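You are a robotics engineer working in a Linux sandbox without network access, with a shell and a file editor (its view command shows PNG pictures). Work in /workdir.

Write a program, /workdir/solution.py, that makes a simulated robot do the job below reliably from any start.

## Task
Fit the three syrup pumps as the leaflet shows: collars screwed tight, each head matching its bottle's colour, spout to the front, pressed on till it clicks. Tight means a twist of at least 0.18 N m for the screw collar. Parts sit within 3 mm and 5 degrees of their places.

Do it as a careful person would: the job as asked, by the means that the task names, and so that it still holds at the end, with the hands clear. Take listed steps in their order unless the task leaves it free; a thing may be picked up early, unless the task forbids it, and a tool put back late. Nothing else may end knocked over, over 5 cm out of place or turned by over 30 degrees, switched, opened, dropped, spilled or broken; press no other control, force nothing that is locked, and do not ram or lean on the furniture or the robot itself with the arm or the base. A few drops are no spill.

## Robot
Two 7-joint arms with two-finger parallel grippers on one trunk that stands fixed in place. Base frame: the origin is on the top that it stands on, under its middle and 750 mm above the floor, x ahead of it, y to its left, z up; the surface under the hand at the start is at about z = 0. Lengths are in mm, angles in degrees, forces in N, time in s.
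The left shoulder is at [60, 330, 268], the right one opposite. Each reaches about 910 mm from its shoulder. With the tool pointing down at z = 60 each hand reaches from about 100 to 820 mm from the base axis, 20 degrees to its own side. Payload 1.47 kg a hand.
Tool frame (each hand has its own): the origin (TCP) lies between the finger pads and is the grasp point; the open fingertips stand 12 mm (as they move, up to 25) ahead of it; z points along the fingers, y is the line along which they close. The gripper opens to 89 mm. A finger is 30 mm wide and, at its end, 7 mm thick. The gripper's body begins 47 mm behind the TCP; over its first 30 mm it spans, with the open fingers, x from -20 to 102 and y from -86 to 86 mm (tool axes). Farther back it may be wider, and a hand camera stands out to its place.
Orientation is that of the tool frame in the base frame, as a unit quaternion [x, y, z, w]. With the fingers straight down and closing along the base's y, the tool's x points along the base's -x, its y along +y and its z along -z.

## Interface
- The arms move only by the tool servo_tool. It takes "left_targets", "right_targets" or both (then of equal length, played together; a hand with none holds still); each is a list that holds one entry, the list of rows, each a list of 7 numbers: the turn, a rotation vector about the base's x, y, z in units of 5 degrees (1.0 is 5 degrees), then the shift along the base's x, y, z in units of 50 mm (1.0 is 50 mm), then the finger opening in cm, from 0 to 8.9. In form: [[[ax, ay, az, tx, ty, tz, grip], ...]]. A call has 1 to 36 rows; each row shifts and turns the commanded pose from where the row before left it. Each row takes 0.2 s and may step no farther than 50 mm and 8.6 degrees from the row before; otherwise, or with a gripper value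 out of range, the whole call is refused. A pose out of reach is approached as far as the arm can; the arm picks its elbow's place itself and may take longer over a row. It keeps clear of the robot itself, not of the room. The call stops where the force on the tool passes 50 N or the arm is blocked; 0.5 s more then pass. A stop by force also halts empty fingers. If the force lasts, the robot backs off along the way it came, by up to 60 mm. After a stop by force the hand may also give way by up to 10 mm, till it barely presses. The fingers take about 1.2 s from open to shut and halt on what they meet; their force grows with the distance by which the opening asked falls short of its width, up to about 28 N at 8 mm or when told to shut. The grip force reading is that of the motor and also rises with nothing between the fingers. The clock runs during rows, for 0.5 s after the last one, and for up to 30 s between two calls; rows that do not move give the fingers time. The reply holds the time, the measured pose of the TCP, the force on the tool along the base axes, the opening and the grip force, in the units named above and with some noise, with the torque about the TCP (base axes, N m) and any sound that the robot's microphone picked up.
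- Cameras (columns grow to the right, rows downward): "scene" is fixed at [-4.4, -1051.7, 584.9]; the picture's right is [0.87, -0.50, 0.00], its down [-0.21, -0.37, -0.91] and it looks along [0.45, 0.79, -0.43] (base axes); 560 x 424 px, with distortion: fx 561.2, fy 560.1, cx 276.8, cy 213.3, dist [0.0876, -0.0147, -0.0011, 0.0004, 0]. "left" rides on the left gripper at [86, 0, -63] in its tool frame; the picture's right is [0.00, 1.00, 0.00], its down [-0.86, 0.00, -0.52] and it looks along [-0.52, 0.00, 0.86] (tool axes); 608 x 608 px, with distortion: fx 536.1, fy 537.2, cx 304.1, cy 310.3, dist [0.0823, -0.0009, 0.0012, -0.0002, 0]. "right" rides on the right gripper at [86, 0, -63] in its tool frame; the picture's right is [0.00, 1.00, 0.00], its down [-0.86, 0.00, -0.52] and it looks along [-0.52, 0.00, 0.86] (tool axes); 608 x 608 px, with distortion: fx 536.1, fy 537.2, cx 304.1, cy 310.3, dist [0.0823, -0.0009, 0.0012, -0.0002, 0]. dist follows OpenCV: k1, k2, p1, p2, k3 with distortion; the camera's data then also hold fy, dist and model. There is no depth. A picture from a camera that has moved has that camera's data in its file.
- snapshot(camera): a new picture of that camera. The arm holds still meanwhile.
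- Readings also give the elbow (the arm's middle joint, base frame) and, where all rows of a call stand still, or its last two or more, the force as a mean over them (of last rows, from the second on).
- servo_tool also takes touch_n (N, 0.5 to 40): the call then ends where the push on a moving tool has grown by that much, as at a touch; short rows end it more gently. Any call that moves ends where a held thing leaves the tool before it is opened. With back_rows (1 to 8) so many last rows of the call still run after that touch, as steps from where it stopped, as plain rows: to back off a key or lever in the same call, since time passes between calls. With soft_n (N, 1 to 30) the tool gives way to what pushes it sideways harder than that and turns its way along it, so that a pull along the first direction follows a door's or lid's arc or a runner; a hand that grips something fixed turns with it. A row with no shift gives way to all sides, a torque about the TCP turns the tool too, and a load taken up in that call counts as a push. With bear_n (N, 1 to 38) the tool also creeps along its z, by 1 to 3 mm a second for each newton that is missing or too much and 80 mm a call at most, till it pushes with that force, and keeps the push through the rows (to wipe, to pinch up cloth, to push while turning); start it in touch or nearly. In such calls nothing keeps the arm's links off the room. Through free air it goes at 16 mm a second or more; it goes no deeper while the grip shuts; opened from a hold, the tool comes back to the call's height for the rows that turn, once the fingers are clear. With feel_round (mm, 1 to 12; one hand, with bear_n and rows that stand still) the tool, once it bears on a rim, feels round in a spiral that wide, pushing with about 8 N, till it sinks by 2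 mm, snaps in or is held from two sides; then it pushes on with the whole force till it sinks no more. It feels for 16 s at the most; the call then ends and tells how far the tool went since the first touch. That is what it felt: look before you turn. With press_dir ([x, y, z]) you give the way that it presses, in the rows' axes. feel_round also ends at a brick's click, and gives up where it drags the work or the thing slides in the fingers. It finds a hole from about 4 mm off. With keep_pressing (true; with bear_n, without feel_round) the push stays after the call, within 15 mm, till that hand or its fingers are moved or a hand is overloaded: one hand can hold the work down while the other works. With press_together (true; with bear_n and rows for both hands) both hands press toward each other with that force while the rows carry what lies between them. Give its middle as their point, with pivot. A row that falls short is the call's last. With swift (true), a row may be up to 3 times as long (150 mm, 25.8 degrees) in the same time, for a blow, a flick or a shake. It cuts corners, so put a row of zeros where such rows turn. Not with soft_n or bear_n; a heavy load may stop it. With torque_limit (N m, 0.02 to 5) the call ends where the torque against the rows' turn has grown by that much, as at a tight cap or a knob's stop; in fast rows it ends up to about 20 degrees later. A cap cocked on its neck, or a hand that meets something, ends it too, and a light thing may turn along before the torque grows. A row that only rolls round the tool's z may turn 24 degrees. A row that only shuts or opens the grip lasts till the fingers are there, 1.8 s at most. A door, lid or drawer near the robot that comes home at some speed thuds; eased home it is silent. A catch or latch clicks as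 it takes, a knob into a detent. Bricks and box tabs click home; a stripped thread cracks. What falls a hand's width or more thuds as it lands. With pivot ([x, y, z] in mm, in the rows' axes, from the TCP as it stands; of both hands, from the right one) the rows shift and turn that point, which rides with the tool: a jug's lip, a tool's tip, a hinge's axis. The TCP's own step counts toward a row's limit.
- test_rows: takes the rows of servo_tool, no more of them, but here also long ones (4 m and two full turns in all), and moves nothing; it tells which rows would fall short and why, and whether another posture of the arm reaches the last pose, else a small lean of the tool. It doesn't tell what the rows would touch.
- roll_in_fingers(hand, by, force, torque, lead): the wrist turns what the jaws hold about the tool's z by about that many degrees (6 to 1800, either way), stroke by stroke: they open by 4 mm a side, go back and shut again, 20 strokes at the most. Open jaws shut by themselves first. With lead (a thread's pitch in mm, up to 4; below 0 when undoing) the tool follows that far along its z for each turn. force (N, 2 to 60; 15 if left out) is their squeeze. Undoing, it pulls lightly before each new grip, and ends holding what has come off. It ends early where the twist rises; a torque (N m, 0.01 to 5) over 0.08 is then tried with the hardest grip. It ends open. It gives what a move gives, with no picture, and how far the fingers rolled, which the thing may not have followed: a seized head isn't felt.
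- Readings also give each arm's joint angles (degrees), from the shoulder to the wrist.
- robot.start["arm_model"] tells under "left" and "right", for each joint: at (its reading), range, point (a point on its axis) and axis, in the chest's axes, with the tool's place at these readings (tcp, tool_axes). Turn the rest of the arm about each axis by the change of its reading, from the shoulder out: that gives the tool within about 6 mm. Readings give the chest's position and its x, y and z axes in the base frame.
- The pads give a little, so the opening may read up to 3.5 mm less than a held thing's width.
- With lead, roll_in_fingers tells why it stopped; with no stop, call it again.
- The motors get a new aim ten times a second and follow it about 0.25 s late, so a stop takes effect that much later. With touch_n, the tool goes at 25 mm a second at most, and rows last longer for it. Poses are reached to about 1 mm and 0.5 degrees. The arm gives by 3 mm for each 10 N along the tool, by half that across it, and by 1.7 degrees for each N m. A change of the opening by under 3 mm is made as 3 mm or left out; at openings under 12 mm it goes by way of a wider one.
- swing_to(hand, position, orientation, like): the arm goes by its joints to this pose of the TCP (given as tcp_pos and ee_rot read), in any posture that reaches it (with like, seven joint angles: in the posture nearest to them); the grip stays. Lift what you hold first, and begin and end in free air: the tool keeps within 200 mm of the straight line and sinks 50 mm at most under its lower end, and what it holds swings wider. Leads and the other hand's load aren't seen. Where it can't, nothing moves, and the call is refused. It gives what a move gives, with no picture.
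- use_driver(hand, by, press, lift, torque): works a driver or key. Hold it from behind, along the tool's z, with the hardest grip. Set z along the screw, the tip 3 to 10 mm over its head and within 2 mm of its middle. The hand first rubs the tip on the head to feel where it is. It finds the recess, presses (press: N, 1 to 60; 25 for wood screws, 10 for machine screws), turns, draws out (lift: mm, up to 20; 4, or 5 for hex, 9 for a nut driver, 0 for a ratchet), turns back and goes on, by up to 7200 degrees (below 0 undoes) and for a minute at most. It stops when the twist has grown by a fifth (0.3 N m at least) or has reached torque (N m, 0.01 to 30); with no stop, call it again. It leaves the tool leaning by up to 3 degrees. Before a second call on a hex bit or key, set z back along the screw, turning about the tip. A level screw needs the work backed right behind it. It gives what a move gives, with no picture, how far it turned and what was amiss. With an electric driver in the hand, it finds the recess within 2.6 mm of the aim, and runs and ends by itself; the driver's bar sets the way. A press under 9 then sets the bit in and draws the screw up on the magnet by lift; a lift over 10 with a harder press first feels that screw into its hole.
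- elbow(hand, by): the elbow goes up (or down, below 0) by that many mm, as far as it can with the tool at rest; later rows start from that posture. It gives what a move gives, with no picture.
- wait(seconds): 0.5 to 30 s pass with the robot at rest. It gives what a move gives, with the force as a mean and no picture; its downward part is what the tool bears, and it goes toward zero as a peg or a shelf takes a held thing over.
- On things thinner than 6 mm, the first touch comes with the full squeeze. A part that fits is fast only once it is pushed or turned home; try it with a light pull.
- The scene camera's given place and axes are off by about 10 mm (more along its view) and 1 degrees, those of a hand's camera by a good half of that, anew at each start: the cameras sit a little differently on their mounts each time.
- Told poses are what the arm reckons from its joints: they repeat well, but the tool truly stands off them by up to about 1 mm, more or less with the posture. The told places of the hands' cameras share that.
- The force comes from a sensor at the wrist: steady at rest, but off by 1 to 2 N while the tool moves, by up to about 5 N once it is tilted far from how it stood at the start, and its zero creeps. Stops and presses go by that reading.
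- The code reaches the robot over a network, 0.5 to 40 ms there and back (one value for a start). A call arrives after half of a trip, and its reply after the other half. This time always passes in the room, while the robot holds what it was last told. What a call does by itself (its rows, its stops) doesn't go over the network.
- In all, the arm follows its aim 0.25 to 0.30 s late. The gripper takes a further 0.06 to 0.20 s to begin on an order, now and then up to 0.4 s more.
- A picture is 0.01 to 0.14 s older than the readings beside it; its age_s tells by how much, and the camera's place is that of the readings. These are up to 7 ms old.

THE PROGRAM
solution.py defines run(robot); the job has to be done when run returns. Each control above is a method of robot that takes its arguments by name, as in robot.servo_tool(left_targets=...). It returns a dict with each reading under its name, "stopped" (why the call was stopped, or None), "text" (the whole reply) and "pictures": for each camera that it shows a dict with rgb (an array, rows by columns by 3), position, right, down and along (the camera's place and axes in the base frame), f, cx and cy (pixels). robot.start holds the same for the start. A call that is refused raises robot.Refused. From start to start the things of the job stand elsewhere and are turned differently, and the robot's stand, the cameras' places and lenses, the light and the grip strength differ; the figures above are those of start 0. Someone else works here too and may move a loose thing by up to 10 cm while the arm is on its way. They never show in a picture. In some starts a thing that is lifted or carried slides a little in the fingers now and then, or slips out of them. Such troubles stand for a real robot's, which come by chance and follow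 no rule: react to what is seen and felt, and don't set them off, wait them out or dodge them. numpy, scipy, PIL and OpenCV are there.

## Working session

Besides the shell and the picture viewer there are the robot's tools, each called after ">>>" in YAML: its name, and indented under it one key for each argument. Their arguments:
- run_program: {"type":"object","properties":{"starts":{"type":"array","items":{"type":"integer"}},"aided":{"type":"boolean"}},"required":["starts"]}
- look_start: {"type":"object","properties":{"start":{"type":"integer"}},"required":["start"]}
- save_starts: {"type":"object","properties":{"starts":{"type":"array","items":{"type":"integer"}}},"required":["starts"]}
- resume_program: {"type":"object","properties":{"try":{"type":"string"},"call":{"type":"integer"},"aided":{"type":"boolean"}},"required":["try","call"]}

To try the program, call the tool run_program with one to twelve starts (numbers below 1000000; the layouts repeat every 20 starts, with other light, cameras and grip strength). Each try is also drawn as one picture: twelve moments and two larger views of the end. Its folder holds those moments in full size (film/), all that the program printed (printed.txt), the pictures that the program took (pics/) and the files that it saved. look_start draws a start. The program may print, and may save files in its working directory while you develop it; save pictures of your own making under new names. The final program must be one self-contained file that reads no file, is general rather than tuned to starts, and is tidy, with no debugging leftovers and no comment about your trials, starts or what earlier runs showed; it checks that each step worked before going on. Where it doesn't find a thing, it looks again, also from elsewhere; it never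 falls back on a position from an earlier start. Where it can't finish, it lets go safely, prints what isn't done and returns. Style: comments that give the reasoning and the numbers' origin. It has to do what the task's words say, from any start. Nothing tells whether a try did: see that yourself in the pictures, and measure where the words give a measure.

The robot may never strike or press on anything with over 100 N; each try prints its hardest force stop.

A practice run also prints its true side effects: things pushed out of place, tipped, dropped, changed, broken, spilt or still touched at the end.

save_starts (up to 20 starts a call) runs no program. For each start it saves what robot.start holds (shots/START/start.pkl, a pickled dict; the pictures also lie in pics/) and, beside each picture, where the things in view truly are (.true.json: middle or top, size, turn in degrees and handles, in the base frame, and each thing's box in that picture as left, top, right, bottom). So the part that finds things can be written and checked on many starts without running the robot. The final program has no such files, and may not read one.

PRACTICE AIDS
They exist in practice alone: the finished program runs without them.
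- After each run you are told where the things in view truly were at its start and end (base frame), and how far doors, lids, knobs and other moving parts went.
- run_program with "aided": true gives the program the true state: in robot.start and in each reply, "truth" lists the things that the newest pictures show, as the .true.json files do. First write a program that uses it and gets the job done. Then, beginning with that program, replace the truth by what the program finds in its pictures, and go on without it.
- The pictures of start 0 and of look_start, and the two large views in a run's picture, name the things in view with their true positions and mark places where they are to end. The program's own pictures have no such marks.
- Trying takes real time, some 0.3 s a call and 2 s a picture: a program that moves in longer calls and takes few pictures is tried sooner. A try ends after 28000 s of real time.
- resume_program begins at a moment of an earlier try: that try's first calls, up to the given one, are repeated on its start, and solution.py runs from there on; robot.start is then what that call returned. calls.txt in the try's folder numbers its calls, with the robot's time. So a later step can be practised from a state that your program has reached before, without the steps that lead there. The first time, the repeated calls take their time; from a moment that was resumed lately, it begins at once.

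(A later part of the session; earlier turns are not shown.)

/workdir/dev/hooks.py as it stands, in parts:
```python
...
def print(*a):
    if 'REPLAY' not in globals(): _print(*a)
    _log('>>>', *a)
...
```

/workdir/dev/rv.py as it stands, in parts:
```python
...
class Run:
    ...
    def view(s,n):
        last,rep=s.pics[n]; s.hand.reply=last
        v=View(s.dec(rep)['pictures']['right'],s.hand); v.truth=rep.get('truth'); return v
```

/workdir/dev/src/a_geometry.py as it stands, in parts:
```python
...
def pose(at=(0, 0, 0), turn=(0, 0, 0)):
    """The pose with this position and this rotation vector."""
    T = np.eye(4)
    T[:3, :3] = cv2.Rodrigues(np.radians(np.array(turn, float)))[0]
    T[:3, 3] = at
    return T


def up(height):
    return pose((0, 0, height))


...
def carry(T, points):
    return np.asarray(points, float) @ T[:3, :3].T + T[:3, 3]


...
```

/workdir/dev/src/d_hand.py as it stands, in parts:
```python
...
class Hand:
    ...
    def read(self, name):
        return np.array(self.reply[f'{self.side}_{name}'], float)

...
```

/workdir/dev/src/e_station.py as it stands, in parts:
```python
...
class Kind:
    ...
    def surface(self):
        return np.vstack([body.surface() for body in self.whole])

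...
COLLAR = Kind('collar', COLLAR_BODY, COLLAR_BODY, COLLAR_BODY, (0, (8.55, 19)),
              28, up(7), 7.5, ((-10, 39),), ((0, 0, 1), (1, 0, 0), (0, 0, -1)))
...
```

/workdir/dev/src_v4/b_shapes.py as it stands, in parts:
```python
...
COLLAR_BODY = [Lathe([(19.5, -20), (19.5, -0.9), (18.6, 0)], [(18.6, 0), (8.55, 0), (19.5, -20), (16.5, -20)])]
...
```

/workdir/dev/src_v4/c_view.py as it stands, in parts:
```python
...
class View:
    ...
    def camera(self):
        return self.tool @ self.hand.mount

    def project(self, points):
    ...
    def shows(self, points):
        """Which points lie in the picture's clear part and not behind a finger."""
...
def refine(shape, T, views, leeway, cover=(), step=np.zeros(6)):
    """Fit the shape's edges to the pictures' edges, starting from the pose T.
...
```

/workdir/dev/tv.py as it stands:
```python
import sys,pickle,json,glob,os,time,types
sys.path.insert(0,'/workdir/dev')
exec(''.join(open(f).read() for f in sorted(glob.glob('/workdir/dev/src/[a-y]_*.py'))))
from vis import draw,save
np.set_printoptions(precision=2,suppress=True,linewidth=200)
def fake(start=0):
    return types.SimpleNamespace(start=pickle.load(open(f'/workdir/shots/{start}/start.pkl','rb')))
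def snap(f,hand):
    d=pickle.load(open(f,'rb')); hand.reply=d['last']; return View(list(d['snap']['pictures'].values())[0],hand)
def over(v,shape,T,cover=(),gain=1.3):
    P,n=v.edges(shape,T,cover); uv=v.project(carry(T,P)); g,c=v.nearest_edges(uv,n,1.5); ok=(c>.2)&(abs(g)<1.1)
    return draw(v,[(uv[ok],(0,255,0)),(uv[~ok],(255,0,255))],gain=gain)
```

>>> run_program:
  starts: [41,42,45,47,48,50,53]
  aided: true

```text
start 41: the program ran to its end; ended at 1511 s after 942 calls; force stops 0; side effects: none; picture: runs/022_start41/film.png
truly, at the start (base frame, mm): syrup rack middle [420.0, -102.0, 76.0], turned 87.0 degrees; syrup pump middle [267.0, 134.0, 92.0], turned -92.0 degrees; syrup pump middle [337.0, 132.0, 92.0], turned -92.0 degrees; syrup pump middle [407.0, 130.0, 92.0], turned -92.0 degrees; screw collar middle [253.0, -15.0, 18.0], turned -1.0 degrees; pump head middle [303.0, -328.0, 21.0], turned -72.0 degrees; screw collar middle [235.0, -95.0, 18.0], turned -92.0 degrees; pump head middle [214.0, -308.0, 21.0], turned -127.0 degrees; screw collar middle [233.0, -175.0, 18.0], turned -92.0 degrees; pump head middle [403.0, -341.0, 21.0], turned -32.0 degrees; pump holder middle [337.0, 132.0, 36.0], turned -92.0 degrees; short blue board middle [310.0, -97.0, 4.0], turned -92.0 degrees; leaflet middle [585.0, -420.0, 133.0], turned -90.0 degrees
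truly, at the end (base frame, mm): syrup rack middle [420.0, -102.0, 76.0], turned 87.0 degrees; syrup pump middle [420.0, -103.0, 105.0], turned 118.0 degrees; syrup pump middle [416.0, -198.0, 105.0], turned -64.0 degrees; syrup pump middle [424.0, -7.0, 105.0], turned 87.0 degrees; screw collar middle [288.0, -88.0, 18.0], turned 29.0 degrees; pump head middle [435.0, -199.0, 186.0], turned 87.0 degrees; screw collar middle [416.0, -197.0, 140.0], turned -101.0 degrees; pump head middle [215.0, -308.0, 21.0], turned -127.0 degrees; screw collar middle [424.0, -8.0, 140.0], turned -40.0 degrees; pump head middle [443.0, -8.0, 186.0], turned 88.0 degrees; pump holder middle [337.0, 132.0, 36.0], turned -92.0 degrees; short blue board middle [310.0, -97.0, 4.0], turned -92.0 degrees
Red bottle: TEST the part slipped out of the fingers.
Yellow bottle: TEST the part slipped out of the fingers.
Yellow bottle: TEST the part slipped out of the fingers.
Yellow bottle: the collar met something on its way down.
Yellow bottle: the collar met something on its way down.
Yellow bottle: the collar met something on its way down.
Yellow bottle: the collar met something on its way down.
Yellow bottle: the collar met something on its way down.
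Red bottle: TEST the part slipped out of the fingers.
Not done on the yellow bottle: collar, head.

start 42: the program ran to its end; ended at 2179 s after 1089 calls; force stops 0; side effects: head yellow is still touched; picture: runs/022_start42/film.png
truly, at the start (base frame, mm): syrup rack middle [393.0, -13.0, 76.0], turned 76.0 degrees; syrup pump middle [271.0, 225.0, 92.0], turned -90.0 degrees; syrup pump middle [341.0, 224.0, 92.0], turned -90.0 degrees; syrup pump middle [411.0, 224.0, 92.0], turned -90.0 degrees; screw collar middle [245.0, 75.0, 18.0], turned -90.0 degrees; pump head middle [319.0, -237.0, 21.0], turned -70.0 degrees; screw collar middle [238.0, -56.0, 18.0], turned 46.0 degrees; pump head middle [229.0, -219.0, 21.0], turned -125.0 degrees; screw collar middle [233.0, -125.0, 18.0], turned -47.0 degrees; pump head middle [419.0, -247.0, 21.0], turned -30.0 degrees; pump holder middle [341.0, 224.0, 36.0], turned -90.0 degrees; short blue board middle [320.0, -5.0, 4.0], turned -90.0 degrees; leaflet middle [585.0, -320.0, 133.0], turned -90.0 degrees
truly, at the end (base frame, mm): syrup rack middle [393.0, -13.0, 76.0], turned 76.0 degrees; syrup pump middle [415.0, 80.0, 105.0], turned -69.0 degrees; syrup pump middle [370.0, -104.0, 105.0], turned -92.0 degrees; pump head middle [388.0, -109.0, 186.0], turned 77.0 degrees; screw collar middle [268.0, -157.0, 28.0], turned 22.0 degrees; pump head middle [404.0, 1.0, 331.0], turned 131.0 degrees; pump head middle [419.0, -247.0, 21.0], turned -30.0 degrees; short blue board middle [320.0, -5.0, 4.0], turned -90.0 degrees; pump holder middle [341.0, 225.0, 36.0], turned -90.0 degrees
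Red bottle: TEST the part slipped out of the fingers.
Yellow bottle: TEST the part slipped out of the fingers.
Yellow bottle: TEST the part slipped out of the fingers.
Green bottle: TEST the part slipped out of the fingers.
Green bottle: no collar is seen where the hand can take it.
Green bottle: no collar is seen where the hand can take it.
Green bottle: no collar is seen where the hand can take it.
Green bottle: no collar is seen where the hand can take it.
Green bottle: no collar is seen where the hand can take it.
Red bottle: the head is not where it was.
Yellow bottle: TEST the part slipped out of the fingers.
Yellow bottle: the head is not where it was.
Yellow bottle: the head is not where it was.
Yellow bottle: the head is not where it was.
Yellow bottle: the head had to be laid down elsewhere first.
Yellow bottle: the head met something on its way down.
Not done on the yellow bottle: head.
Not done on the green bottle: collar, head.

start 45: the program ran to its end; ended at 1569 s after 837 calls; force stops 1, the hardest at 50 N; side effects: none; picture: runs/022_start45/film.png
truly, at the start (base frame, mm): syrup rack middle [365.0, -95.0, 76.0], turned -88.0 degrees; syrup pump middle [244.0, 132.0, 92.0], turned -88.0 degrees; syrup pump middle [314.0, 134.0, 92.0], turned -88.0 degrees; syrup pump middle [384.0, 135.0, 92.0], turned -88.0 degrees; screw collar middle [223.0, -19.0, 18.0], turned -88.0 degrees; pump head middle [324.0, -325.0, 21.0], turned 171.0 degrees; screw collar middle [225.0, -99.0, 18.0], turned -88.0 degrees; pump head middle [253.0, -356.0, 21.0], turned 2.0 degrees; screw collar middle [227.0, -179.0, 18.0], turned -88.0 degrees; pump head middle [425.0, -325.0, 21.0], turned 162.0 degrees; pump holder middle [314.0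, 134.0, 36.0], turned -88.0 degrees; leaflet middle [574.0, -441.0, 133.0], turned -89.0 degrees; short blue board middle [300.0, -97.0, 4.0], turned -88.0 degrees
truly, at the end (base frame, mm): syrup rack middle [365.0, -94.0, 76.0], turned -89.0 degrees; syrup pump middle [363.0, 1.0, 105.0], turned -117.0 degrees; syrup pump middle [365.0, -94.0, 105.0], turned -50.0 degrees; syrup pump middle [367.0, -190.0, 105.0], turned -88.0 degrees; screw collar middle [367.0, -189.0, 140.0], turned -113.0 degrees; pump head middle [344.0, 1.0, 186.0], turned -89.0 degrees; screw collar middle [363.0, 0.0, 140.0], turned -96.0 degrees; pump head middle [346.0, -94.0, 186.0], turned -90.0 degrees; screw collar middle [365.0, -94.0, 140.0], turned -78.0 degrees; pump head middle [348.0, -190.0, 186.0], turned -90.0 degrees; short blue board middle [300.0, -96.0, 4.0], turned -88.0 degrees; leaflet middle [574.0, -441.0, 133.0], turned -89.0 degrees; pump holder middle [314.0, 134.0, 36.0], turned -88.0 degrees
Red bottle: TEST the part slipped out of the fingers.
Yellow bottle: TEST the part slipped out of the fingers.
Yellow bottle: TEST the part slipped out of the fingers.
Green bottle: TEST the part slipped out of the fingers.
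Yellow bottle: TEST the part slipped out of the fingers.

start 47: the program ran to its end; ended at 1522 s after 922 calls; force stops 0; side effects: none; picture: runs/022_start47/film.png
truly, at the start (base frame, mm): syrup rack middle [386.0, -132.0, 76.0], turned 81.0 degrees; syrup pump middle [265.0, 130.0, 92.0], turned -90.0 degrees; syrup pump middle [335.0, 130.0, 92.0], turned -90.0 degrees; syrup pump middle [405.0, 130.0, 92.0], turned -90.0 degrees; screw collar middle [240.0, -20.0, 18.0], turned -90.0 degrees; pump head middle [337.0, -332.0, 21.0], turned 159.0 degrees; screw collar middle [227.0, -118.0, 18.0], turned -139.0 degrees; pump head middle [226.0, -314.0, 21.0], turned -125.0 degrees; screw collar middle [248.0, -217.0, 18.0], turned -49.0 degrees; pump head middle [416.0, -341.0, 21.0], turned -30.0 degrees; pump holder middle [335.0, 130.0, 36.0], turned -90.0 degrees; short blue board middle [315.0, -100.0, 4.0], turned -90.0 degrees
truly, at the end (base frame, mm): syrup rack middle [386.0, -132.0, 76.0], turned 81.0 degrees; syrup pump middle [402.0, -37.0, 105.0], turned -85.0 degrees; syrup pump middle [387.0, -133.0, 105.0], turned 77.0 degrees; syrup pump middle [371.0, -226.0, 105.0], turned -102.0 degrees; screw collar middle [262.0, -65.0, 18.0], turned 135.0 degrees; pump head middle [389.0, -229.0, 186.0], turned 80.0 degrees; screw collar middle [371.0, -226.0, 140.0], turned -154.0 degrees; pump head middle [226.0, -314.0, 21.0], turned -125.0 degrees; screw collar middle [401.0, -38.0, 140.0], turned 11.0 degrees; pump head middle [420.0, -40.0, 186.0], turned 83.0 degrees; short blue board middle [315.0, -100.0, 4.0], turned -90.0 degrees; pump holder middle [335.0, 130.0, 36.0], turned -90.0 degrees
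Red bottle: TEST the part slipped out of the fingers.
Yellow bottle: TEST the part slipped out of the fingers.
Yellow bottle: the pump is not as it was in the fingers.
Yellow bottle: TEST the part slipped out of the fingers.
Yellow bottle: the collar met something on its way down.
Yellow bottle: the collar met something on its way down.
Yellow bottle: the collar met something on its way down.
Yellow bottle: the collar met something on its way down.
Yellow bottle: the collar met something on its way down.
Red bottle: TEST the part slipped out of the fingers.
Not done on the yellow bottle: collar, head.

start 48: the program ran to its end; ended at 1980 s after 1088 calls; force stops 0; side effects: none; picture: runs/022_start48/film.png
truly, at the start (base frame, mm): syrup rack middle [380.0, -100.0, 76.0], turned -90.0 degrees; syrup pump middle [265.0, 130.0, 92.0], turned -90.0 degrees; syrup pump middle [335.0, 130.0, 92.0], turned -90.0 degrees; syrup pump middle [405.0, 130.0, 92.0], turned -90.0 degrees; screw collar middle [240.0, -20.0, 18.0], turned -90.0 degrees; pump head middle [315.0, -331.0, 21.0], turned -70.0 degrees; screw collar middle [240.0, -100.0, 18.0], turned -90.0 degrees; pump head middle [226.0, -314.0, 21.0], turned -125.0 degrees; screw collar middle [259.0, -182.0, 18.0], turned 175.0 degrees; pump head middle [412.0, -336.0, 21.0], turned 146.0 degrees; leaflet middle [585.0, -420.0, 133.0], turned -90.0 degrees; pump holder middle [335.0, 130.0, 36.0], turned -90.0 degrees; short blue board middle [315.0, -100.0, 4.0], turned -90.0 degrees
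truly, at the end (base frame, mm): syrup rack middle [380.0, -100.0, 76.0], turned -90.0 degrees; syrup pump middle [380.0, -5.0, 105.0], turned -120.0 degrees; syrup pump middle [379.0, -100.0, 105.0], turned -11.0 degrees; syrup pump middle [380.0, -196.0, 105.0], turned -152.0 degrees; screw collar middle [380.0, -100.0, 140.0], turned 114.0 degrees; pump head middle [361.0, -5.0, 186.0], turned -90.0 degrees; screw collar middle [380.0, -5.0, 140.0], turned -96.0 degrees; pump head middle [389.0, -83.0, 192.0], turned 155.0 degrees; screw collar middle [286.0, -153.0, 18.0], turned 45.0 degrees; pump head middle [413.0, -336.0, 21.0], turned 146.0 degrees; short blue board middle [315.0, -100.0, 4.0], turned -90.0 degrees; pump holder middle [335.0, 130.0, 36.0], turned -90.0 degrees; leaflet middle [585.0, -420.0, 133.0], turned -90.0 degrees
Red bottle: TEST the part slipped out of the fingers.
Yellow bottle: TEST the part slipped out of the fingers.
Yellow bottle: the collar is not where it was.
Yellow bottle: the collar is not where it was.
Yellow bottle: TEST the part slipped out of the fingers.
Green bottle: TEST the part slipped out of the fingers.
Green bottle: the collar met something on its way down.
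Green bottle: the collar met something on its way down.
Green bottle: the collar met something on its way down.
Green bottle: the collar met something on its way down.
Green bottle: the collar met something on its way down.
Yellow bottle: TEST the part slipped out of the fingers.
Yellow bottle: the head is not where it was.
Yellow bottle: the head is not where it was.
Yellow bottle: the head is not where it was.
Yellow bottle: the head had to be laid down elsewhere first.
Yellow bottle: the head does not sit on its bottle.
Not done on the yellow bottle: head.
Not done on the green bottle: collar, head.

start 50: the program ran to its end; ended at 1472 s after 745 calls; force stops 0; side effects: none; picture: runs/022_start50/film.png
truly, at the start (base frame, mm): syrup rack middle [361.0, -102.0, 76.0], turned -92.0 degrees; syrup pump middle [252.0, 131.0, 92.0], turned -92.0 degrees; syrup pump middle [322.0, 129.0, 92.0], turned -92.0 degrees; syrup pump middle [392.0, 127.0, 92.0], turned -92.0 degrees; screw collar middle [223.0, -18.0, 18.0], turned -92.0 degrees; pump head middle [289.0, -331.0, 21.0], turned -72.0 degrees; screw collar middle [221.0, -98.0, 18.0], turned -92.0 degrees; pump head middle [200.0, -311.0, 21.0], turned -127.0 degrees; pump head middle [389.0, -344.0, 21.0], turned -32.0 degrees; pump holder middle [322.0, 129.0, 36.0], turned -92.0 degrees; short blue board middle [296.0, -100.0, 4.0], turned -92.0 degrees; leaflet middle [582.0, -431.0, 133.0], turned -90.0 degrees
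truly, at the end (base frame, mm): syrup rack middle [361.0, -102.0, 76.0], turned -92.0 degrees; syrup pump middle [364.0, -7.0, 105.0], turned -66.0 degrees; syrup pump middle [303.0, 29.0, 19.0], turned 146.0 degrees; syrup pump middle [360.0, -102.0, 105.0], turned -124.0 degrees; screw collar middle [222.0, -18.0, 18.0], turned -93.0 degrees; pump head middle [289.0, -331.0, 21.0], turned -72.0 degrees; screw collar middle [359.0, -11.0, 172.0], turned -82.0 degrees; pump head middle [341.0, -101.0, 186.0], turned -92.0 degrees; screw collar middle [361.0, -102.0, 140.0], turned -41.0 degrees; pump head middle [389.0, -344.0, 21.0], turned -32.0 degrees; short blue board middle [296.0, -100.0, 4.0], turned -92.0 degrees; pump holder middle [322.0, 129.0, 36.0], turned -92.0 degrees; leaflet middle [582.0, -431.0, 133.0], turned -90.0 degrees
Red bottle: TEST the part slipped out of the fingers.
Yellow bottle: TEST the part slipped out of the fingers.
Green bottle: no pump is seen where the hand can take it.
Green bottle: no pump is seen where the hand can take it.
Green bottle: no pump is seen where the hand can take it.
Green bottle: no pump is seen where the hand can take it.
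Green bottle: no pump is seen where the hand can take it.
Green bottle: no pump is seen where the hand can take it.
Red bottle: TEST the part slipped out of the fingers.
Red bottle: the collar met something on its way down.
Red bottle: the collar met something on its way down.
Red bottle: the collar met something on its way down.
Red bottle: the collar met something on its way down.
Red bottle: the collar met something on its way down.
Yellow bottle: TEST the part slipped out of the fingers.
Not done on the red bottle: collar, head.
Not done on the green bottle: pump, collar, head.

start 53: the program ran to its end; ended at 1559 s after 813 calls; force stops 0; side effects: none; picture: runs/022_start53/film.png
truly, at the start (base frame, mm): syrup rack middle [359.0, -103.0, 76.0], turned -90.0 degrees; syrup pump middle [244.0, 127.0, 92.0], turned -90.0 degrees; syrup pump middle [314.0, 127.0, 92.0], turned -90.0 degrees; syrup pump middle [384.0, 127.0, 92.0], turned -90.0 degrees; screw collar middle [219.0, -23.0, 18.0], turned -90.0 degrees; pump head middle [306.0, -342.0, 21.0], turned -147.0 degrees; screw collar middle [219.0, -103.0, 18.0], turned -90.0 degrees; pump head middle [205.0, -374.0, 21.0], turned 9.0 degrees; screw collar middle [219.0, -183.0, 18.0], turned -90.0 degrees; pump head middle [395.0, -345.0, 21.0], turned -30.0 degrees; pump holder middle [314.0, 127.0, 36.0], turned -90.0 degrees; short blue board middle [294.0, -103.0, 4.0], turned -90.0 degrees
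truly, at the end (base frame, mm): syrup rack middle [359.0, -103.0, 76.0], turned -90.0 degrees; syrup pump middle [360.0, -103.0, 105.0], turned -177.0 degrees; syrup pump middle [359.0, -7.0, 105.0], turned -91.0 degrees; syrup pump middle [359.0, -198.0, 105.0], turned -90.0 degrees; screw collar middle [359.0, -103.0, 140.0], turned -92.0 degrees; pump head middle [340.0, -7.0, 186.0], turned -90.0 degrees; screw collar middle [359.0, -8.0, 140.0], turned -96.0 degrees; pump head middle [341.0, -103.0, 186.0], turned -90.0 degrees; screw collar middle [359.0, -198.0, 140.0], turned 122.0 degrees; pump head middle [340.0, -197.0, 186.0], turned -93.0 degrees; short blue board middle [294.0, -103.0, 4.0], turned -90.0 degrees; leaflet middle [587.0, -397.0, 133.0], turned -91.0 degrees; pump holder middle [314.0, 127.0, 36.0], turned -90.0 degrees
Yellow bottle: TEST the part slipped out of the fingers.
Yellow bottle: TEST the part slipped out of the fingers.
Green bottle: TEST the part slipped out of the fingers.
Yellow bottle: TEST the part slipped out of the fingers.
Yellow bottle: the head is not where it was.
```

```bash
cd /workdir/runs; cat > /workdir/dev/lg.sh <<'E'
#!/bin/bash
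# lg.sh run from to : log lines between these sim times
awk -v a=$2 -v b=$3 '{t=substr($0,2,6)+0; if (t>=a && t<=b) print}' /workdir/runs/$1/log.txt | grep -v "      step" | sed 's/|[ 0-9]*\]/]/; s/stopped stopped in row/row/; s/(right hand): the force on the tool//' | tr -s ' ' | cut -c1-${4:-175}
E
chmod +x /workdir/dev/lg.sh; for s in 41 47 48 50; do echo == $s; grep "DROP\|TRUE\|>>>" 022_start$s/log.txt | cut -c1-110 | uniq -f3 | head -14; done
```

```text
== 41
[  85.4|  195] DROP pump [ 414.5 -193.4  351.1]
[  89.2|  199] >>> Red bottle: TEST the part slipped out of the fingers.
[ 170.0|  296] DROP pump [406.9 130.  256.7]
[ 174.0|  301] >>> Yellow bottle: TEST the part slipped out of the fingers.
[ 237.9|  467]    TRUE syrup pump [241.0, 267.0, 11.0] 127.0 85
[ 599.1|  878] DROP collar [252.5 -15.9 208. ]
[ 603.5|  881] >>> Yellow bottle: TEST the part slipped out of the fingers.
[ 637.0|  935]    TRUE screw collar [288.0, -88.0, 18.0] 30.0 180
[ 730.4| 1084] >>> Yellow bottle: the collar met something on its way down.
[1210.5| 1960] DROP head [ 321.3 -322.6  256.4]
[1214.5| 1963] >>> Red bottle: TEST the part slipped out of the fingers.
[1245.2| 2001]    TRUE screw collar [288.0, -88.0, 18.0] 29.0 180
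[1511.4| 2423] >>> Not done on the yellow bottle: collar, head.
== 47
[  89.6|  193] DROP pump [ 373.4 -203.7  352. ]
[  93.7|  197] >>> Red bottle: TEST the part slipped out of the fingers.
[ 171.9|  293] DROP pump [335.  129.8 257.3]
[ 176.0|  297] >>> Yellow bottle: TEST the part slipped out of the fingers.
[ 241.0|  398] >>> Yellow bottle: the pump is not as it was in the fingers.
[ 616.5|  879] DROP collar [239.7 -20.2 208.2]
[ 621.0|  882] >>> Yellow bottle: TEST the part slipped out of the fingers.
[ 653.8|  934]    TRUE screw collar [262.0, -66.0, 18.0] 150.0 180
[ 709.8|  984] >>> Yellow bottle: the collar met something on its way down.
[1186.1| 1851] DROP head [ 330.6 -348.9  257.5]
[1190.2| 1854] >>> Red bottle: TEST the part slipped out of the fingers.
[1224.5| 1900]    TRUE screw collar [262.0, -65.0, 18.0] 135.0 180
[1522.5| 2342] >>> Not done on the yellow bottle: collar, head.
== 48
[  98.5|  189] DROP pump [379.4  -4.4 195.6]
[ 102.4|  194] >>> Red bottle: TEST the part slipped out of the fingers.
[ 161.7|  265] DROP pump [334.7 129.5 257.8]
[ 165.9|  271] >>> Yellow bottle: TEST the part slipped out of the fingers.
[ 541.0|  755] >>> Yellow bottle: the collar is not where it was.
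[ 680.8|  901] DROP collar [ 258.7 -182.3  208.4]
[ 685.3|  904] >>> Yellow bottle: TEST the part slipped out of the fingers.
[ 719.3|  952]    TRUE screw collar [274.0, -179.0, 18.0] 35.0 180
[ 947.6| 1252] DROP collar [ 270.7 -177.7  253.2]
[ 952.6| 1256] >>> Green bottle: TEST the part slipped out of the fingers.
[ 987.6| 1312]    TRUE screw collar [286.0, -154.0, 18.0] 39.0 180
[1037.0| 1356] >>> Green bottle: the collar met something on its way down.
[1375.0| 1903] DROP head [ 245.  -331.1  125.9]
[1379.3| 1907] >>> Yellow bottle: TEST the part slipped out of the fingers.
== 50
[  92.7|  198] DROP pump [365.4  -6.8 194.8]
[  96.8|  205] >>> Red bottle: TEST the part slipped out of the fingers.
[ 158.6|  273] DROP pump [323.1 129.2 257.1]
[ 162.7|  277] >>> Yellow bottle: TEST the part slipped out of the fingers.
[ 229.6|  445]    TRUE syrup pump [303.0, 29.0, 19.0] 146.0 85
[ 319.3|  524] >>> Green bottle: no pump is seen where the hand can take it.
[ 390.5|  647]    TRUE syrup pump [303.0, 29.0, 19.0] 146.0 85
[ 390.5|  648] >>> Green bottle: no pump is seen where the hand can take it.
[ 484.3|  781]    TRUE syrup pump [303.0, 29.0, 19.0] 146.0 85
[ 484.3|  782] >>> Green bottle: no pump is seen where the hand can take it.
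[ 582.4|  940]    TRUE syrup pump [303.0, 29.0, 19.0] 146.0 85
[ 582.4|  941] >>> Green bottle: no pump is seen where the hand can take it.
[ 673.0| 1065]    TRUE syrup pump [303.0, 29.0, 19.0] 146.0 85
[ 673.0| 1066] >>> Green bottle: no pump is seen where the hand can take it.
```

```bash
cd /workdir/dev; cat rv.py | head -40; ./lg.sh 022_start41 603 735 | grep -v "pic " | head -50
```

```text
exec(open('/workdir/dev/tv.py').read())
import re
class Run:
    def __init__(s,name):
        s.name=name; s.log=pickle.loads(b''.join(open(f,'rb').read() for f in sorted(glob.glob(f'/workdir/runs/{name}/replay.*'))))
        s.text=open([f for f in glob.glob(f'/workdir/runs/{name}/**/*.txt',recursive=True) if f.endswith('log.txt')].__add__([f'/workdir/runs/{name}/printed.txt'])[0]).read()
        start=s.dec(s.log[0][2]); s.job=Job(types.SimpleNamespace(start=start)); s.hand=s.job.hand
        m=re.findall(r'calibrate \S+ \[(.*?)\] \[(.*?)\]',s.text)
        if m: s.hand.mount=s.hand.told_mount@pose(*[[float(x) for x in a.split()] for a in m[-1]])
        s.pics=[None]; last=start
        for name,kw,rep in s.log[1:]:
            if name=='snapshot': s.pics.append((last,rep))
            elif isinstance(rep,dict) and 'right_tcp_pos' in rep: last=rep
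        m=re.findall(r'SURVEY rack \[(.*?)\] \[(.*?)\]',s.text)
        s.racks=[pose(*[[float(x) for x in a.split()] for a in q]) for q in m]
    def dec(s,rep):
        rep=dict(rep); rep['pictures']={k:{**v,'rgb':cv2.imdecode(v['rgb'],1)} for k,v in rep['pictures'].items()}; return rep
    def view(s,n):
        last,rep=s.pics[n]; s.hand.reply=last
        v=View(s.dec(rep)['pictures']['right'],s.hand); v.truth=rep.get('truth'); return v
[ 603.5] >>> Yellow bottle: TEST the part slipped out of the fingers.
[ 637.0] locate[spot_on] moved [1.77 0.83 0.88] [-0.1 0.07 0. ] support 0.25
[ 637.0] locate[spot_on] moved [ 1.84 -0.55 1.36] [-5.68 -0.84 0. ] support 0.22
[ 637.0] locate[spot_on] moved [ -2.08 2.14 -10.32] [-0.87 -0.2 -0. ] support 0.35
[ 637.0] locate[spot_on] moved [-0.16 -0.09 -7.84] [ 3.76 1.81 -0. ] support 0.27
[ 637.0] locate[spot_on] moved [ 0.54 2.27 -12.61] [ 0.31 0.37 -0. ] support 0.3
[ 637.0] locate[spot_on] moved [-1.01 0.08 -8.8 ] [ 4.13 -10.34 -0. ] support 0.24
[ 637.0] locate[track_rack] moved [-0.02 -0.32 -0.31] [ 0.2 0.19 -0.14] support 0.65
[ 637.0] locate[confirm] moved [-3.93 -1.04 0.44] [0. 0. 0.01] support 0.72
[ 637.0] locate[confirm] moved [0.88 0.4 1.76] [0. 0. 0.01] support 0.94
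[ 637.0] locate[confirm] moved [-0.43 -0.46 1.92] [0. 0. 0.] support 0.87
[ 637.0] locate[confirm] moved [ 0.02 0.03 -0.09] [0. 0. 0.71] support 0.84
[ 637.0] locate[confirm] moved [-0.64 0.03 -1.17] [ 0. 0. -0.] support 0.8
[ 637.0] locate[confirm] moved [-0.02 0.2 -0.31] [ 0. 0. -1.59] support 0.8
[ 637.0] locate[confirm] moved [0.13 0.07 0.18] [0. 0. 0.] support 0.71
[ 637.0] locate[confirm] moved [-0.16 0.17 -0.28] [ 0. 0. -0.26] support 0.72
[ 637.0] SURVEY rack [ 419.93 -103.04 142.75] [ 0.2 -0.11 87.38] fitted [2, 1, 1]
[ 637.0] collar None [287.85 -88.53 28.55] tilt 0.0 yaw 0.0 s 0.72 n 5
[ 637.0] collar None [ 232.47 -174.9 27.71] tilt 0.0 yaw 0.0 s 0.94 n 3
[ 637.0] head 2 [ 412.86 -325.26 34.24] tilt 0.0 yaw -122.3 s 0.84 n 4
[ 637.0] head 1 [ 229.21 -319.87 34.19] tilt 0.0 yaw 142.4 s 0.80 n 3
[ 637.0] head 0 [ 321.16 -322.55 34.01] tilt 0.0 yaw -162.3 s 0.72 n 3
[ 637.0] TRUE screw collar [288.0, -88.0, 18.0] 30.0 180
[ 664.0] locate[take] moved [ 0.55 0.15 -0.57] [0.08 0.42 0. ] support 0.62
[ 667.8] locate[take] moved [ 0.74 -0.03 -0.78] [-0.07 1.08 -0. ] support 0.64
[ 673.6] locate[check_hold] moved [-0. 0.03 0.13] [ 0.03 0.06 -0. ] support 0.59
[ 673.6] PICKED collar None [289.14 -88.41 27.19] tilt 1.5 yaw 0.0 s 0.72 n 5 w 38.8 tool z [-0.03 0. -1. ] [ 45.9 -12.2 0. 154.1 1.9 39.2 -135.5]
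[ 681.1] locate[check_hold] moved [ 0.15 -0.03 -0.2 ] [-0. -0.24 0. ] support 0.58
[ 681.1] locate[track_rack] moved [ 0.23 -0.31 -0.44] [-0.1 0.2 -0.12] support 0.7
[ 684.1] locate[check_hold] moved [ 0. 0.01 -0. ] [ 0. -0.03 -0. ] support 0.57
[ 684.1] locate[track_rack] moved [-0.28 -0.02 0.32] [-0.06 0.05 -0.14] support 0.69
[ 686.9] lined up 1 off [ 0.28 -0.11 58.78] [-0.01 -0.04 0. ] tool z [-0. 0. -1.]
[ 689.6] call 355 servo_tool heard None row 3 changed [420.8, -103.0, 173.1] [-0.2, 0.2, -0.2] w 38.8 
[ 692.3] call 358 servo_tool heard None row 1 changed [421.6, -103.4, 173.1] [-0.2, 0.2, 0.3] w 38.8 
[ 694.9] call 361 servo_tool heard None row 1 changed [421.6, -101.7, 172.7] [-0.4, -0.1, 0.6] w 38.8 
[ 697.7] call 364 servo_tool heard None row 1 changed [420.6, -101.8, 172.6] [-0.2, 0.2, 0.5] w 38.8 
[ 700.3] call 367 servo_tool heard None row 1 changed [419.6, -103.2, 172.6] [-0.4, 0.1, 0.3] w 38.8 
[ 703.0] call 370 servo_tool heard None row 1 changed [419.8, -104.1, 172.7] [-0.3, 0.1, 0.1] w 38.8 
[ 705.8] call 373 servo_tool heard None row 1 changed [421.7, -103.5, 172.7] [-0.1, 0.2, 0.4] w 38.8 
[ 708.5] call 376 servo_tool heard None row 1 changed [422.7, -103.0, 172.8] [-0.5, 0.2, 0.4] w 38.8 
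[ 711.2] call 379 servo_tool heard None row 1 changed [422.7, -102.1, 172.7] [-0.9, -0.4, 0.5] w 38.8 
[ 713.9] call 382 servo_tool heard None row 1 changed [421.8, -101.6, 172.7] [-1.1, -2.2, 0.7] w 38.8 
[ 716.7] call 385 servo_tool heard None row 1 changed [420.5, -101.2, 173.4] [0.0, -3.9, 0.8] w 38.8 
[ 719.5] call 388 servo_tool heard None row 1 changed [420.4, -101.3, 173.1] [0.5, -0.8, 0.1] w 38.8 
[ 722.2] call 391 servo_tool heard None row 1 changed [419.4, -103.5, 172.9] [0.9, 0.6, 0.3] w 38.8 
[ 725.0] call 394 servo_tool heard None row 1 changed [419.6, -104.7, 173.0] [1.6, 2.0, 0.2] w 38.8 
[ 727.7] call 397 servo_tool heard None row 1 changed [420.0, -105.0, 173.2] [1.5, 2.6, 0.2] w 38.8 
[ 730.4] call 400 servo_tool heard None row 1 changed [421.8, -104.9, 172.9] [-0.6, 3.4, 0.7] w 38.8 
[ 730.4] >>> Yellow bottle: the collar met something on its way down.
```

```bash
cd /workdir/dev; cat > t25.py <<'E'
exec(open('/workdir/dev/rv.py').read())
FLIP=up(-20)@pose(turn=(180,0,0))
ims=[]
for name in sys.argv[1:]:
    R=Run(name); L=R.text.split('\n'); n=0; res={}
    for i in range(1,len(R.pics)):
        tr=R.pics[i][1].get('truth') or []
        cs=[t for t in tr if t['name']=='screw collar' and t['centre'][2]<22 and t['tilt'] in (0,180,179,1)]
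        if not cs: continue
        v=R.view(i)
        if v.opening<3 : continue
        for t in cs:
            T=pose(np.add(t['centre'],(0,0,10))); d=norm(T[:3,3]-v.camera[:3,3])
            if not v.shows(carry(T,COLLAR.surface[::10])).all(): continue
            key=(t['tilt']>90,'near' if d<250 else 'far')
            if len(res.get(key,[]))>=7: continue
            a=refine(COLLAR_BODY,T,[v],(2,2,2,0,0,0)); b=refine(COLLAR_BODY,T@FLIP,[v],(2,2,2,0,0,0))
            if max(a[1],b[1])<0.5: continue
            res.setdefault(key,[]).append((round(a[1],2),round(b[1],2)))
            if key[0] and len(res[key])<=2:
                c=v.project(T[:3,3]).astype(int); r=int(16000/d); im=np.pad(v.rgb,((r,r),(r,r),(0,0)))[c[1]:c[1]+2*r,c[0]:c[0]+2*r]
                ims.append(cv2.resize((255*(im/255)**.5).astype(np.uint8)[...,::-1],(200,200)))
    for k in sorted(res): print(name,'inverted' if k[0] else 'upright ',k[1],res[k])
cv2.imwrite('m.png',np.vstack([np.hstack(ims[:6]),np.hstack((ims[6:]+ims)[:6])]))
E
python3 t25.py 022_start41 022_start47 022_start48
```

```text
022_start41 upright  far [(0.93, 0.68), (0.95, 0.67), (0.97, 0.67), (0.97, 0.65), (0.97, 0.62), (0.97, 0.63), (0.94, 0.68)]
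022_start41 upright  near [(0.95, 0.7), (0.87, 0.29), (0.96, 0.28), (0.93, 0.22), (0.98, 0.7), (0.83, 0.3)]
022_start41 inverted far [(0.75, 0.99), (0.7, 0.97), (0.68, 0.97), (0.69, 0.94), (0.66, 0.94), (0.72, 0.99), (0.7, 0.96)]
022_start41 inverted near [(0.58, 0.79), (0.55, 0.7)]
022_start47 upright  far [(0.92, 0.73), (0.93, 0.69), (0.94, 0.72), (0.9, 0.71), (0.96, 0.68), (0.97, 0.7), (0.94, 0.74)]
022_start47 upright  near [(0.95, 0.59), (0.85, 0.63), (0.98, 0.62), (0.84, 0.4), (0.94, 0.61), (0.82, 0.36)]
022_start47 inverted far [(0.75, 0.91), (0.7, 0.86), (0.71, 0.89), (0.67, 0.86), (0.7, 0.86), (0.66, 0.86), (0.68, 0.87)]
022_start47 inverted near [(0.53, 0.75), (0.41, 0.68)]
022_start48 upright  far [(0.92, 0.69), (0.92, 0.69), (0.9, 0.7), (0.94, 0.67), (0.94, 0.66), (0.94, 0.67), (0.92, 0.71)]
022_start48 upright  near [(0.97, 0.67), (0.85, 0.28), (0.97, 0.61), (0.72, 0.54), (0.97, 0.56), (0.84, 0.26), (0.89, 0.67)]
022_start48 inverted far [(0.74, 0.96), (0.75, 0.97), (0.69, 0.88), (0.65, 0.87), (0.62, 0.9), (0.72, 0.96), (0.71, 0.98)]
022_start48 inverted near [(0.56, 0.71), (0.47, 0.65), (0.6, 0.74), (0.45, 0.66)]
```

View /workdir/dev/m.png

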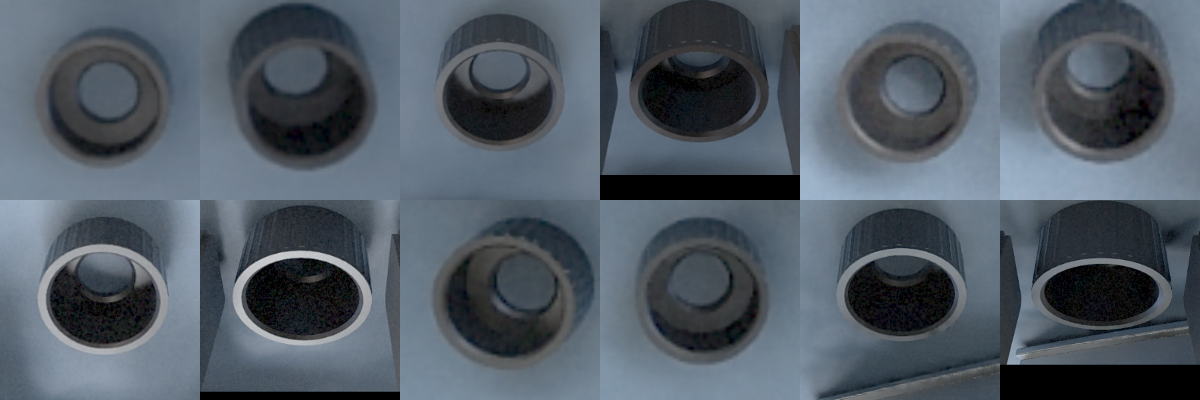

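```bash
cd /workdir/dev; ./lg.sh 022_start42 700 2200 | grep -v "pic \|locate\[\(spot_on\|confirm\|find_fallen\|track_rack\)" | awk '/SURVEY/{n++} n<3 || n>6' | grep -v "head [02] \|roll_in" | cut -c1-150 | head -90
```

```text
[ 790.3] EXAMINE collar 1 off [-0.19 -0.31 -0.64] [-0.2 -0.07 -0.03] 0.85 rack yaw 76.3 | true [392.0, -13.0, 140.0] yaw -159.0 tilt 0
[ 804.6] locate[take] moved [ 0.93 -0.26 -0.43] [ 0.12 -0.14 0. ] support 0.97
[ 808.3] locate[take] moved [-0.12 -0.1 0.35] [-0.01 -0.06 -0. ] support 0.9
[ 815.0] locate[check_hold] moved [ 0.18 -0.18 -0.36] [ 0.06 -0.4 0. ] support 0.91
[ 815.0] PICKED collar None [239.98 -83.56 27.39] tilt 0.2 yaw 0.0 s 0.91 n 4 w 38.7 tool z [ 0. 0.01 -1. ] [ 54. -18.9 -0.1 160.6 0.1 38.1 -126.4]
[ 817.2] DROP collar [239.6 -83.7 249.7]
[ 819.3] call 402 servo_tool heard thud stopped None [239.5, -83.9, 280.3] [-0.2, 0.9, -1.0] w 44.7 
[ 821.4] >>> Green bottle: TEST the part slipped out of the fingers.
[ 887.4] SURVEY rack [392.07 -12.2 143.19] [ 0.3 -0.29 76.22] fitted [2, 2, 1]
[ 887.4] head 1 [ 244.26 -229.44 34.39] tilt 0.0 yaw 144.2 s 0.81 n 6
[ 887.4] TRUE screw collar [268.0, -157.0, 28.0] 22.0 90
[ 887.4] >>> Green bottle: no collar is seen where the hand can take it.
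[ 978.9] SURVEY rack [392.26 -12.1 143.13] [ 0.21 -0.19 76.26] fitted [2, 2, 1]
[ 978.9] head 1 [ 244.2 -229.38 34.23] tilt 0.0 yaw 144.1 s 0.79 n 6
[ 978.9] TRUE screw collar [268.0, -157.0, 28.0] 22.0 90
[ 978.9] >>> Green bottle: no collar is seen where the hand can take it.
[1598.5] SURVEY rack [392.26 -12.13 143.2 ] [ 0.1 -0.19 76.24] fitted [3, 2, 1]
[1598.5] head 1 [ 338.55 -250.32 18.66] tilt 0.0 yaw -24.5 s 0.56 n 2
[1598.5] TRUE screw collar [268.0, -157.0, 28.0] 22.0 90
[1598.5] TRUE pump head [356.0, -259.0, 21.0] -114.0 180
[1643.2] locate[take] moved [-0.11 -0.74 -0.02] [-0.05 -0.2 0.51] support 0.42
[1643.2] >>> Yellow bottle: the head is not where it was.
[1709.8] SURVEY rack [392.31 -12.09 143.23] [ 0.08 -0.17 76.22] fitted [3, 2, 1]
[1709.8] head 1 [ 338.59 -250.45 18.65] tilt 0.0 yaw -24.5 s 0.55 n 2
[1709.8] TRUE screw collar [268.0, -157.0, 28.0] 22.0 90
[1709.8] TRUE pump head [356.0, -259.0, 21.0] -114.0 180
[1753.5] locate[take] moved [-0.17 -0.12 -0.04] [-0.05 -0.08 0.07] support 0.4
[1753.5] >>> Yellow bottle: the head is not where it was.
[1820.8] SURVEY rack [392.45 -12.19 143.22] [ 0.06 -0.18 76.25] fitted [3, 2, 1]
[1820.8] head 1 [ 338.62 -250.3 18.79] tilt 0.0 yaw -24.5 s 0.55 n 2
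[1820.8] TRUE screw collar [268.0, -157.0, 28.0] 22.0 90
[1820.8] TRUE pump head [356.0, -259.0, 21.0] -114.0 180
[1863.6] locate[take] moved [ 0.34 -0.48 0.03] [-0.02 0.02 0.02] support 0.35
[1863.6] >>> Yellow bottle: the head is not where it was.
[1928.0] SURVEY rack [392.39 -12.03 143.32] [ 0.06 -0.21 76.26] fitted [3, 2, 1]
[1928.0] head 1 [ 338.92 -250.89 8.33] tilt 178.8 yaw -24.1 s 0.85 n 0
[1928.0] TRUE screw collar [268.0, -157.0, 28.0] 22.0 90
[1928.0] TRUE pump head [356.0, -259.0, 21.0] -114.0 180
[1972.7] locate[take] moved [-0.17 0.39 -0.16] [ 0.62 -1. -0.38] support 0.88
[1976.5] locate[take] moved [0.1 0.03 0.02] [-0.36 -0.1 0. ] support 0.84
[1982.6] locate[check_hold] moved [ 0.02 0.36 -0.01] [-0.05 -0.31 0.55] support 0.71
[1982.6] PICKED head 1 [ 338.68 -251.24 8.47] tilt 179.9 yaw -23.7 s 0.85 n 0 w 21.6 tool z [ 0.19 0.75 -0.64] [ -25.6 -17.4 5.6 165.9 63.3 61.2 -144.
[2000.6] call 963 servo_tool heard None row 1 changed [201.9, -59.9, 39.0] [0.2, 0.7, -0.2] w 21.6 
[2005.3] SET DOWN [239.86 -60.06 21.62] [79.77 66.46 74.99]
[2005.3] >>> Yellow bottle: the head had to be laid down elsewhere first.
[2064.7] SURVEY rack [392.34 -12.16 143.05] [ 0.17 -0.22 76.25] fitted [3, 2, 1]
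[2064.7] head 1 [236.48 -54.11 22.33] tilt 81.2 yaw 90.5 s 0.87 n 0
[2064.7] TRUE screw collar [268.0, -157.0, 28.0] 22.0 90
[2064.7] TRUE pump head [225.0, -36.0, 17.0] 131.0 80
[2108.9] locate[take] moved [0.2 0.4 1.03] [-1.73 0.64 -1.13] support 0.8
[2112.7] locate[take] moved [-0.09 0.13 -0.1 ] [ 0.53 -0.12 0.18] support 0.7
[2118.8] locate[check_hold] moved [ 0.22 -0.27 0.61] [-0.07 0.39 -0.85] support 0.51
[2118.8] locate[check_hold] moved [ 6.25 -0.14 2.29] [ 0.06 -3.29 -8.8 ] support 0.56
[2118.8] PICKED head 1 [237.31 -53.87 22.95] tilt 80.2 yaw 90.8 s 0.87 n 0 w 21.6 tool z [-0.34 -0.03 -0.94] [ 48.2 -6.9 3.7 146.5 18. 55.9 -142.7]
[2128.9] locate[check_hold] moved [-1.27 -0.2 -0.17] [ 0.01 4.65 -0.47] support 0.53
[2128.9] locate[check_hold] moved [-1.9 -0.11 1.15] [-0.05 0.22 -2.46] support 0.62
[2132.0] locate[check_hold] moved [-0.22 -0.03 -0.08] [-0. 0.06 -0.09] support 0.68
[2135.0] lined up 1 off [-0.16 -0.17 16.02] [ 0.09 -0.23 -0.01] tool z [ 0.67 -0.5 -0.54]
[2135.9] call 1036 servo_tool heard None row 1 changed [370.9, 3.9, 192.6] [-0.7, 0.3, 1.0] w 21.6 
[2138.7] call 1039 servo_tool heard None row 1 changed [371.6, 4.2, 192.6] [-0.7, 0.8, 0.8] w 21.6 
[2141.3] call 1042 servo_tool heard None row 1 changed [371.8, 5.7, 192.6] [-0.6, 0.4, 0.7] w 21.6 
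[2144.1] call 1045 servo_tool heard None row 1 changed [371.1, 4.3, 192.1] [-0.3, 0.5, 0.3] w 21.6 
[2146.8] call 1048 servo_tool heard None row 1 changed [368.8, 4.6, 192.6] [-0.6, 0.4, 0.7] w 21.6 
[2149.5] call 1051 servo_tool heard None row 1 changed [370.9, 2.3, 192.1] [-0.5, 0.5, 0.8] w 21.6 
[2152.3] call 1054 servo_tool heard None row 1 changed [371.1, 2.8, 192.5] [-0.4, 0.2, 0.5] w 21.6 
[2155.0] call 1057 servo_tool heard None row 1 changed [373.8, 3.9, 191.8] [-0.4, 0.2, 0.2] w 21.6 
[2157.7] call 1060 servo_tool heard None row 1 changed [372.2, 5.7, 192.2] [-0.3, 0.4, 0.2] w 21.6 
[2160.4] call 1063 servo_tool heard None row 1 changed [371.5, 6.3, 192.2] [-0.5, 0.4, 0.6] w 21.6 
[2163.1] call 1066 servo_tool heard None row 1 changed [369.5, 5.9, 192.2] [-0.7, 0.6, 1.4] w 21.6 
[2165.8] call 1069 servo_tool heard None row 1 changed [369.5, 5.4, 192.1] [-0.5, 0.4, 1.0] w 21.6 
[2168.6] call 1072 servo_tool heard None row 1 changed [367.3, 2.8, 191.6] [-0.5, 0.5, 0.6] w 21.6 
[2171.3] call 1075 servo_tool heard None row 1 changed [370.5, 1.5, 191.8] [-0.5, 0.7, 0.5] w 21.6 
[2174.1] call 1078 servo_tool heard None row 1 changed [371.3, 1.1, 191.8] [-0.2, 0.5, 0.7] w 21.6 
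[2176.8] call 1081 servo_tool heard None row 1 changed [372.6, 2.3, 191.7] [-0.6, 0.7, 0.8] w 21.6 
[2176.8] >>> Yellow bottle: the head met something on its way down.
[2178.7] REFUSED swing_to it found no way there; nothing moved
[2178.7] REFUSED swing_to it found no way there; nothing moved
[2178.7] REFUSED swing_to it found no way there; nothing moved
[2178.7] REFUSED swing_to it found no way there; nothing moved
[2178.7] REFUSED swing_to it found no way there; nothing moved
[2178.7] REFUSED swing_to it found no way there; nothing moved
[2178.7] >>> Not done on the yellow bottle: head.
[2178.7] >>> Not done on the green bottle: collar, head.
[2178.7] END
```

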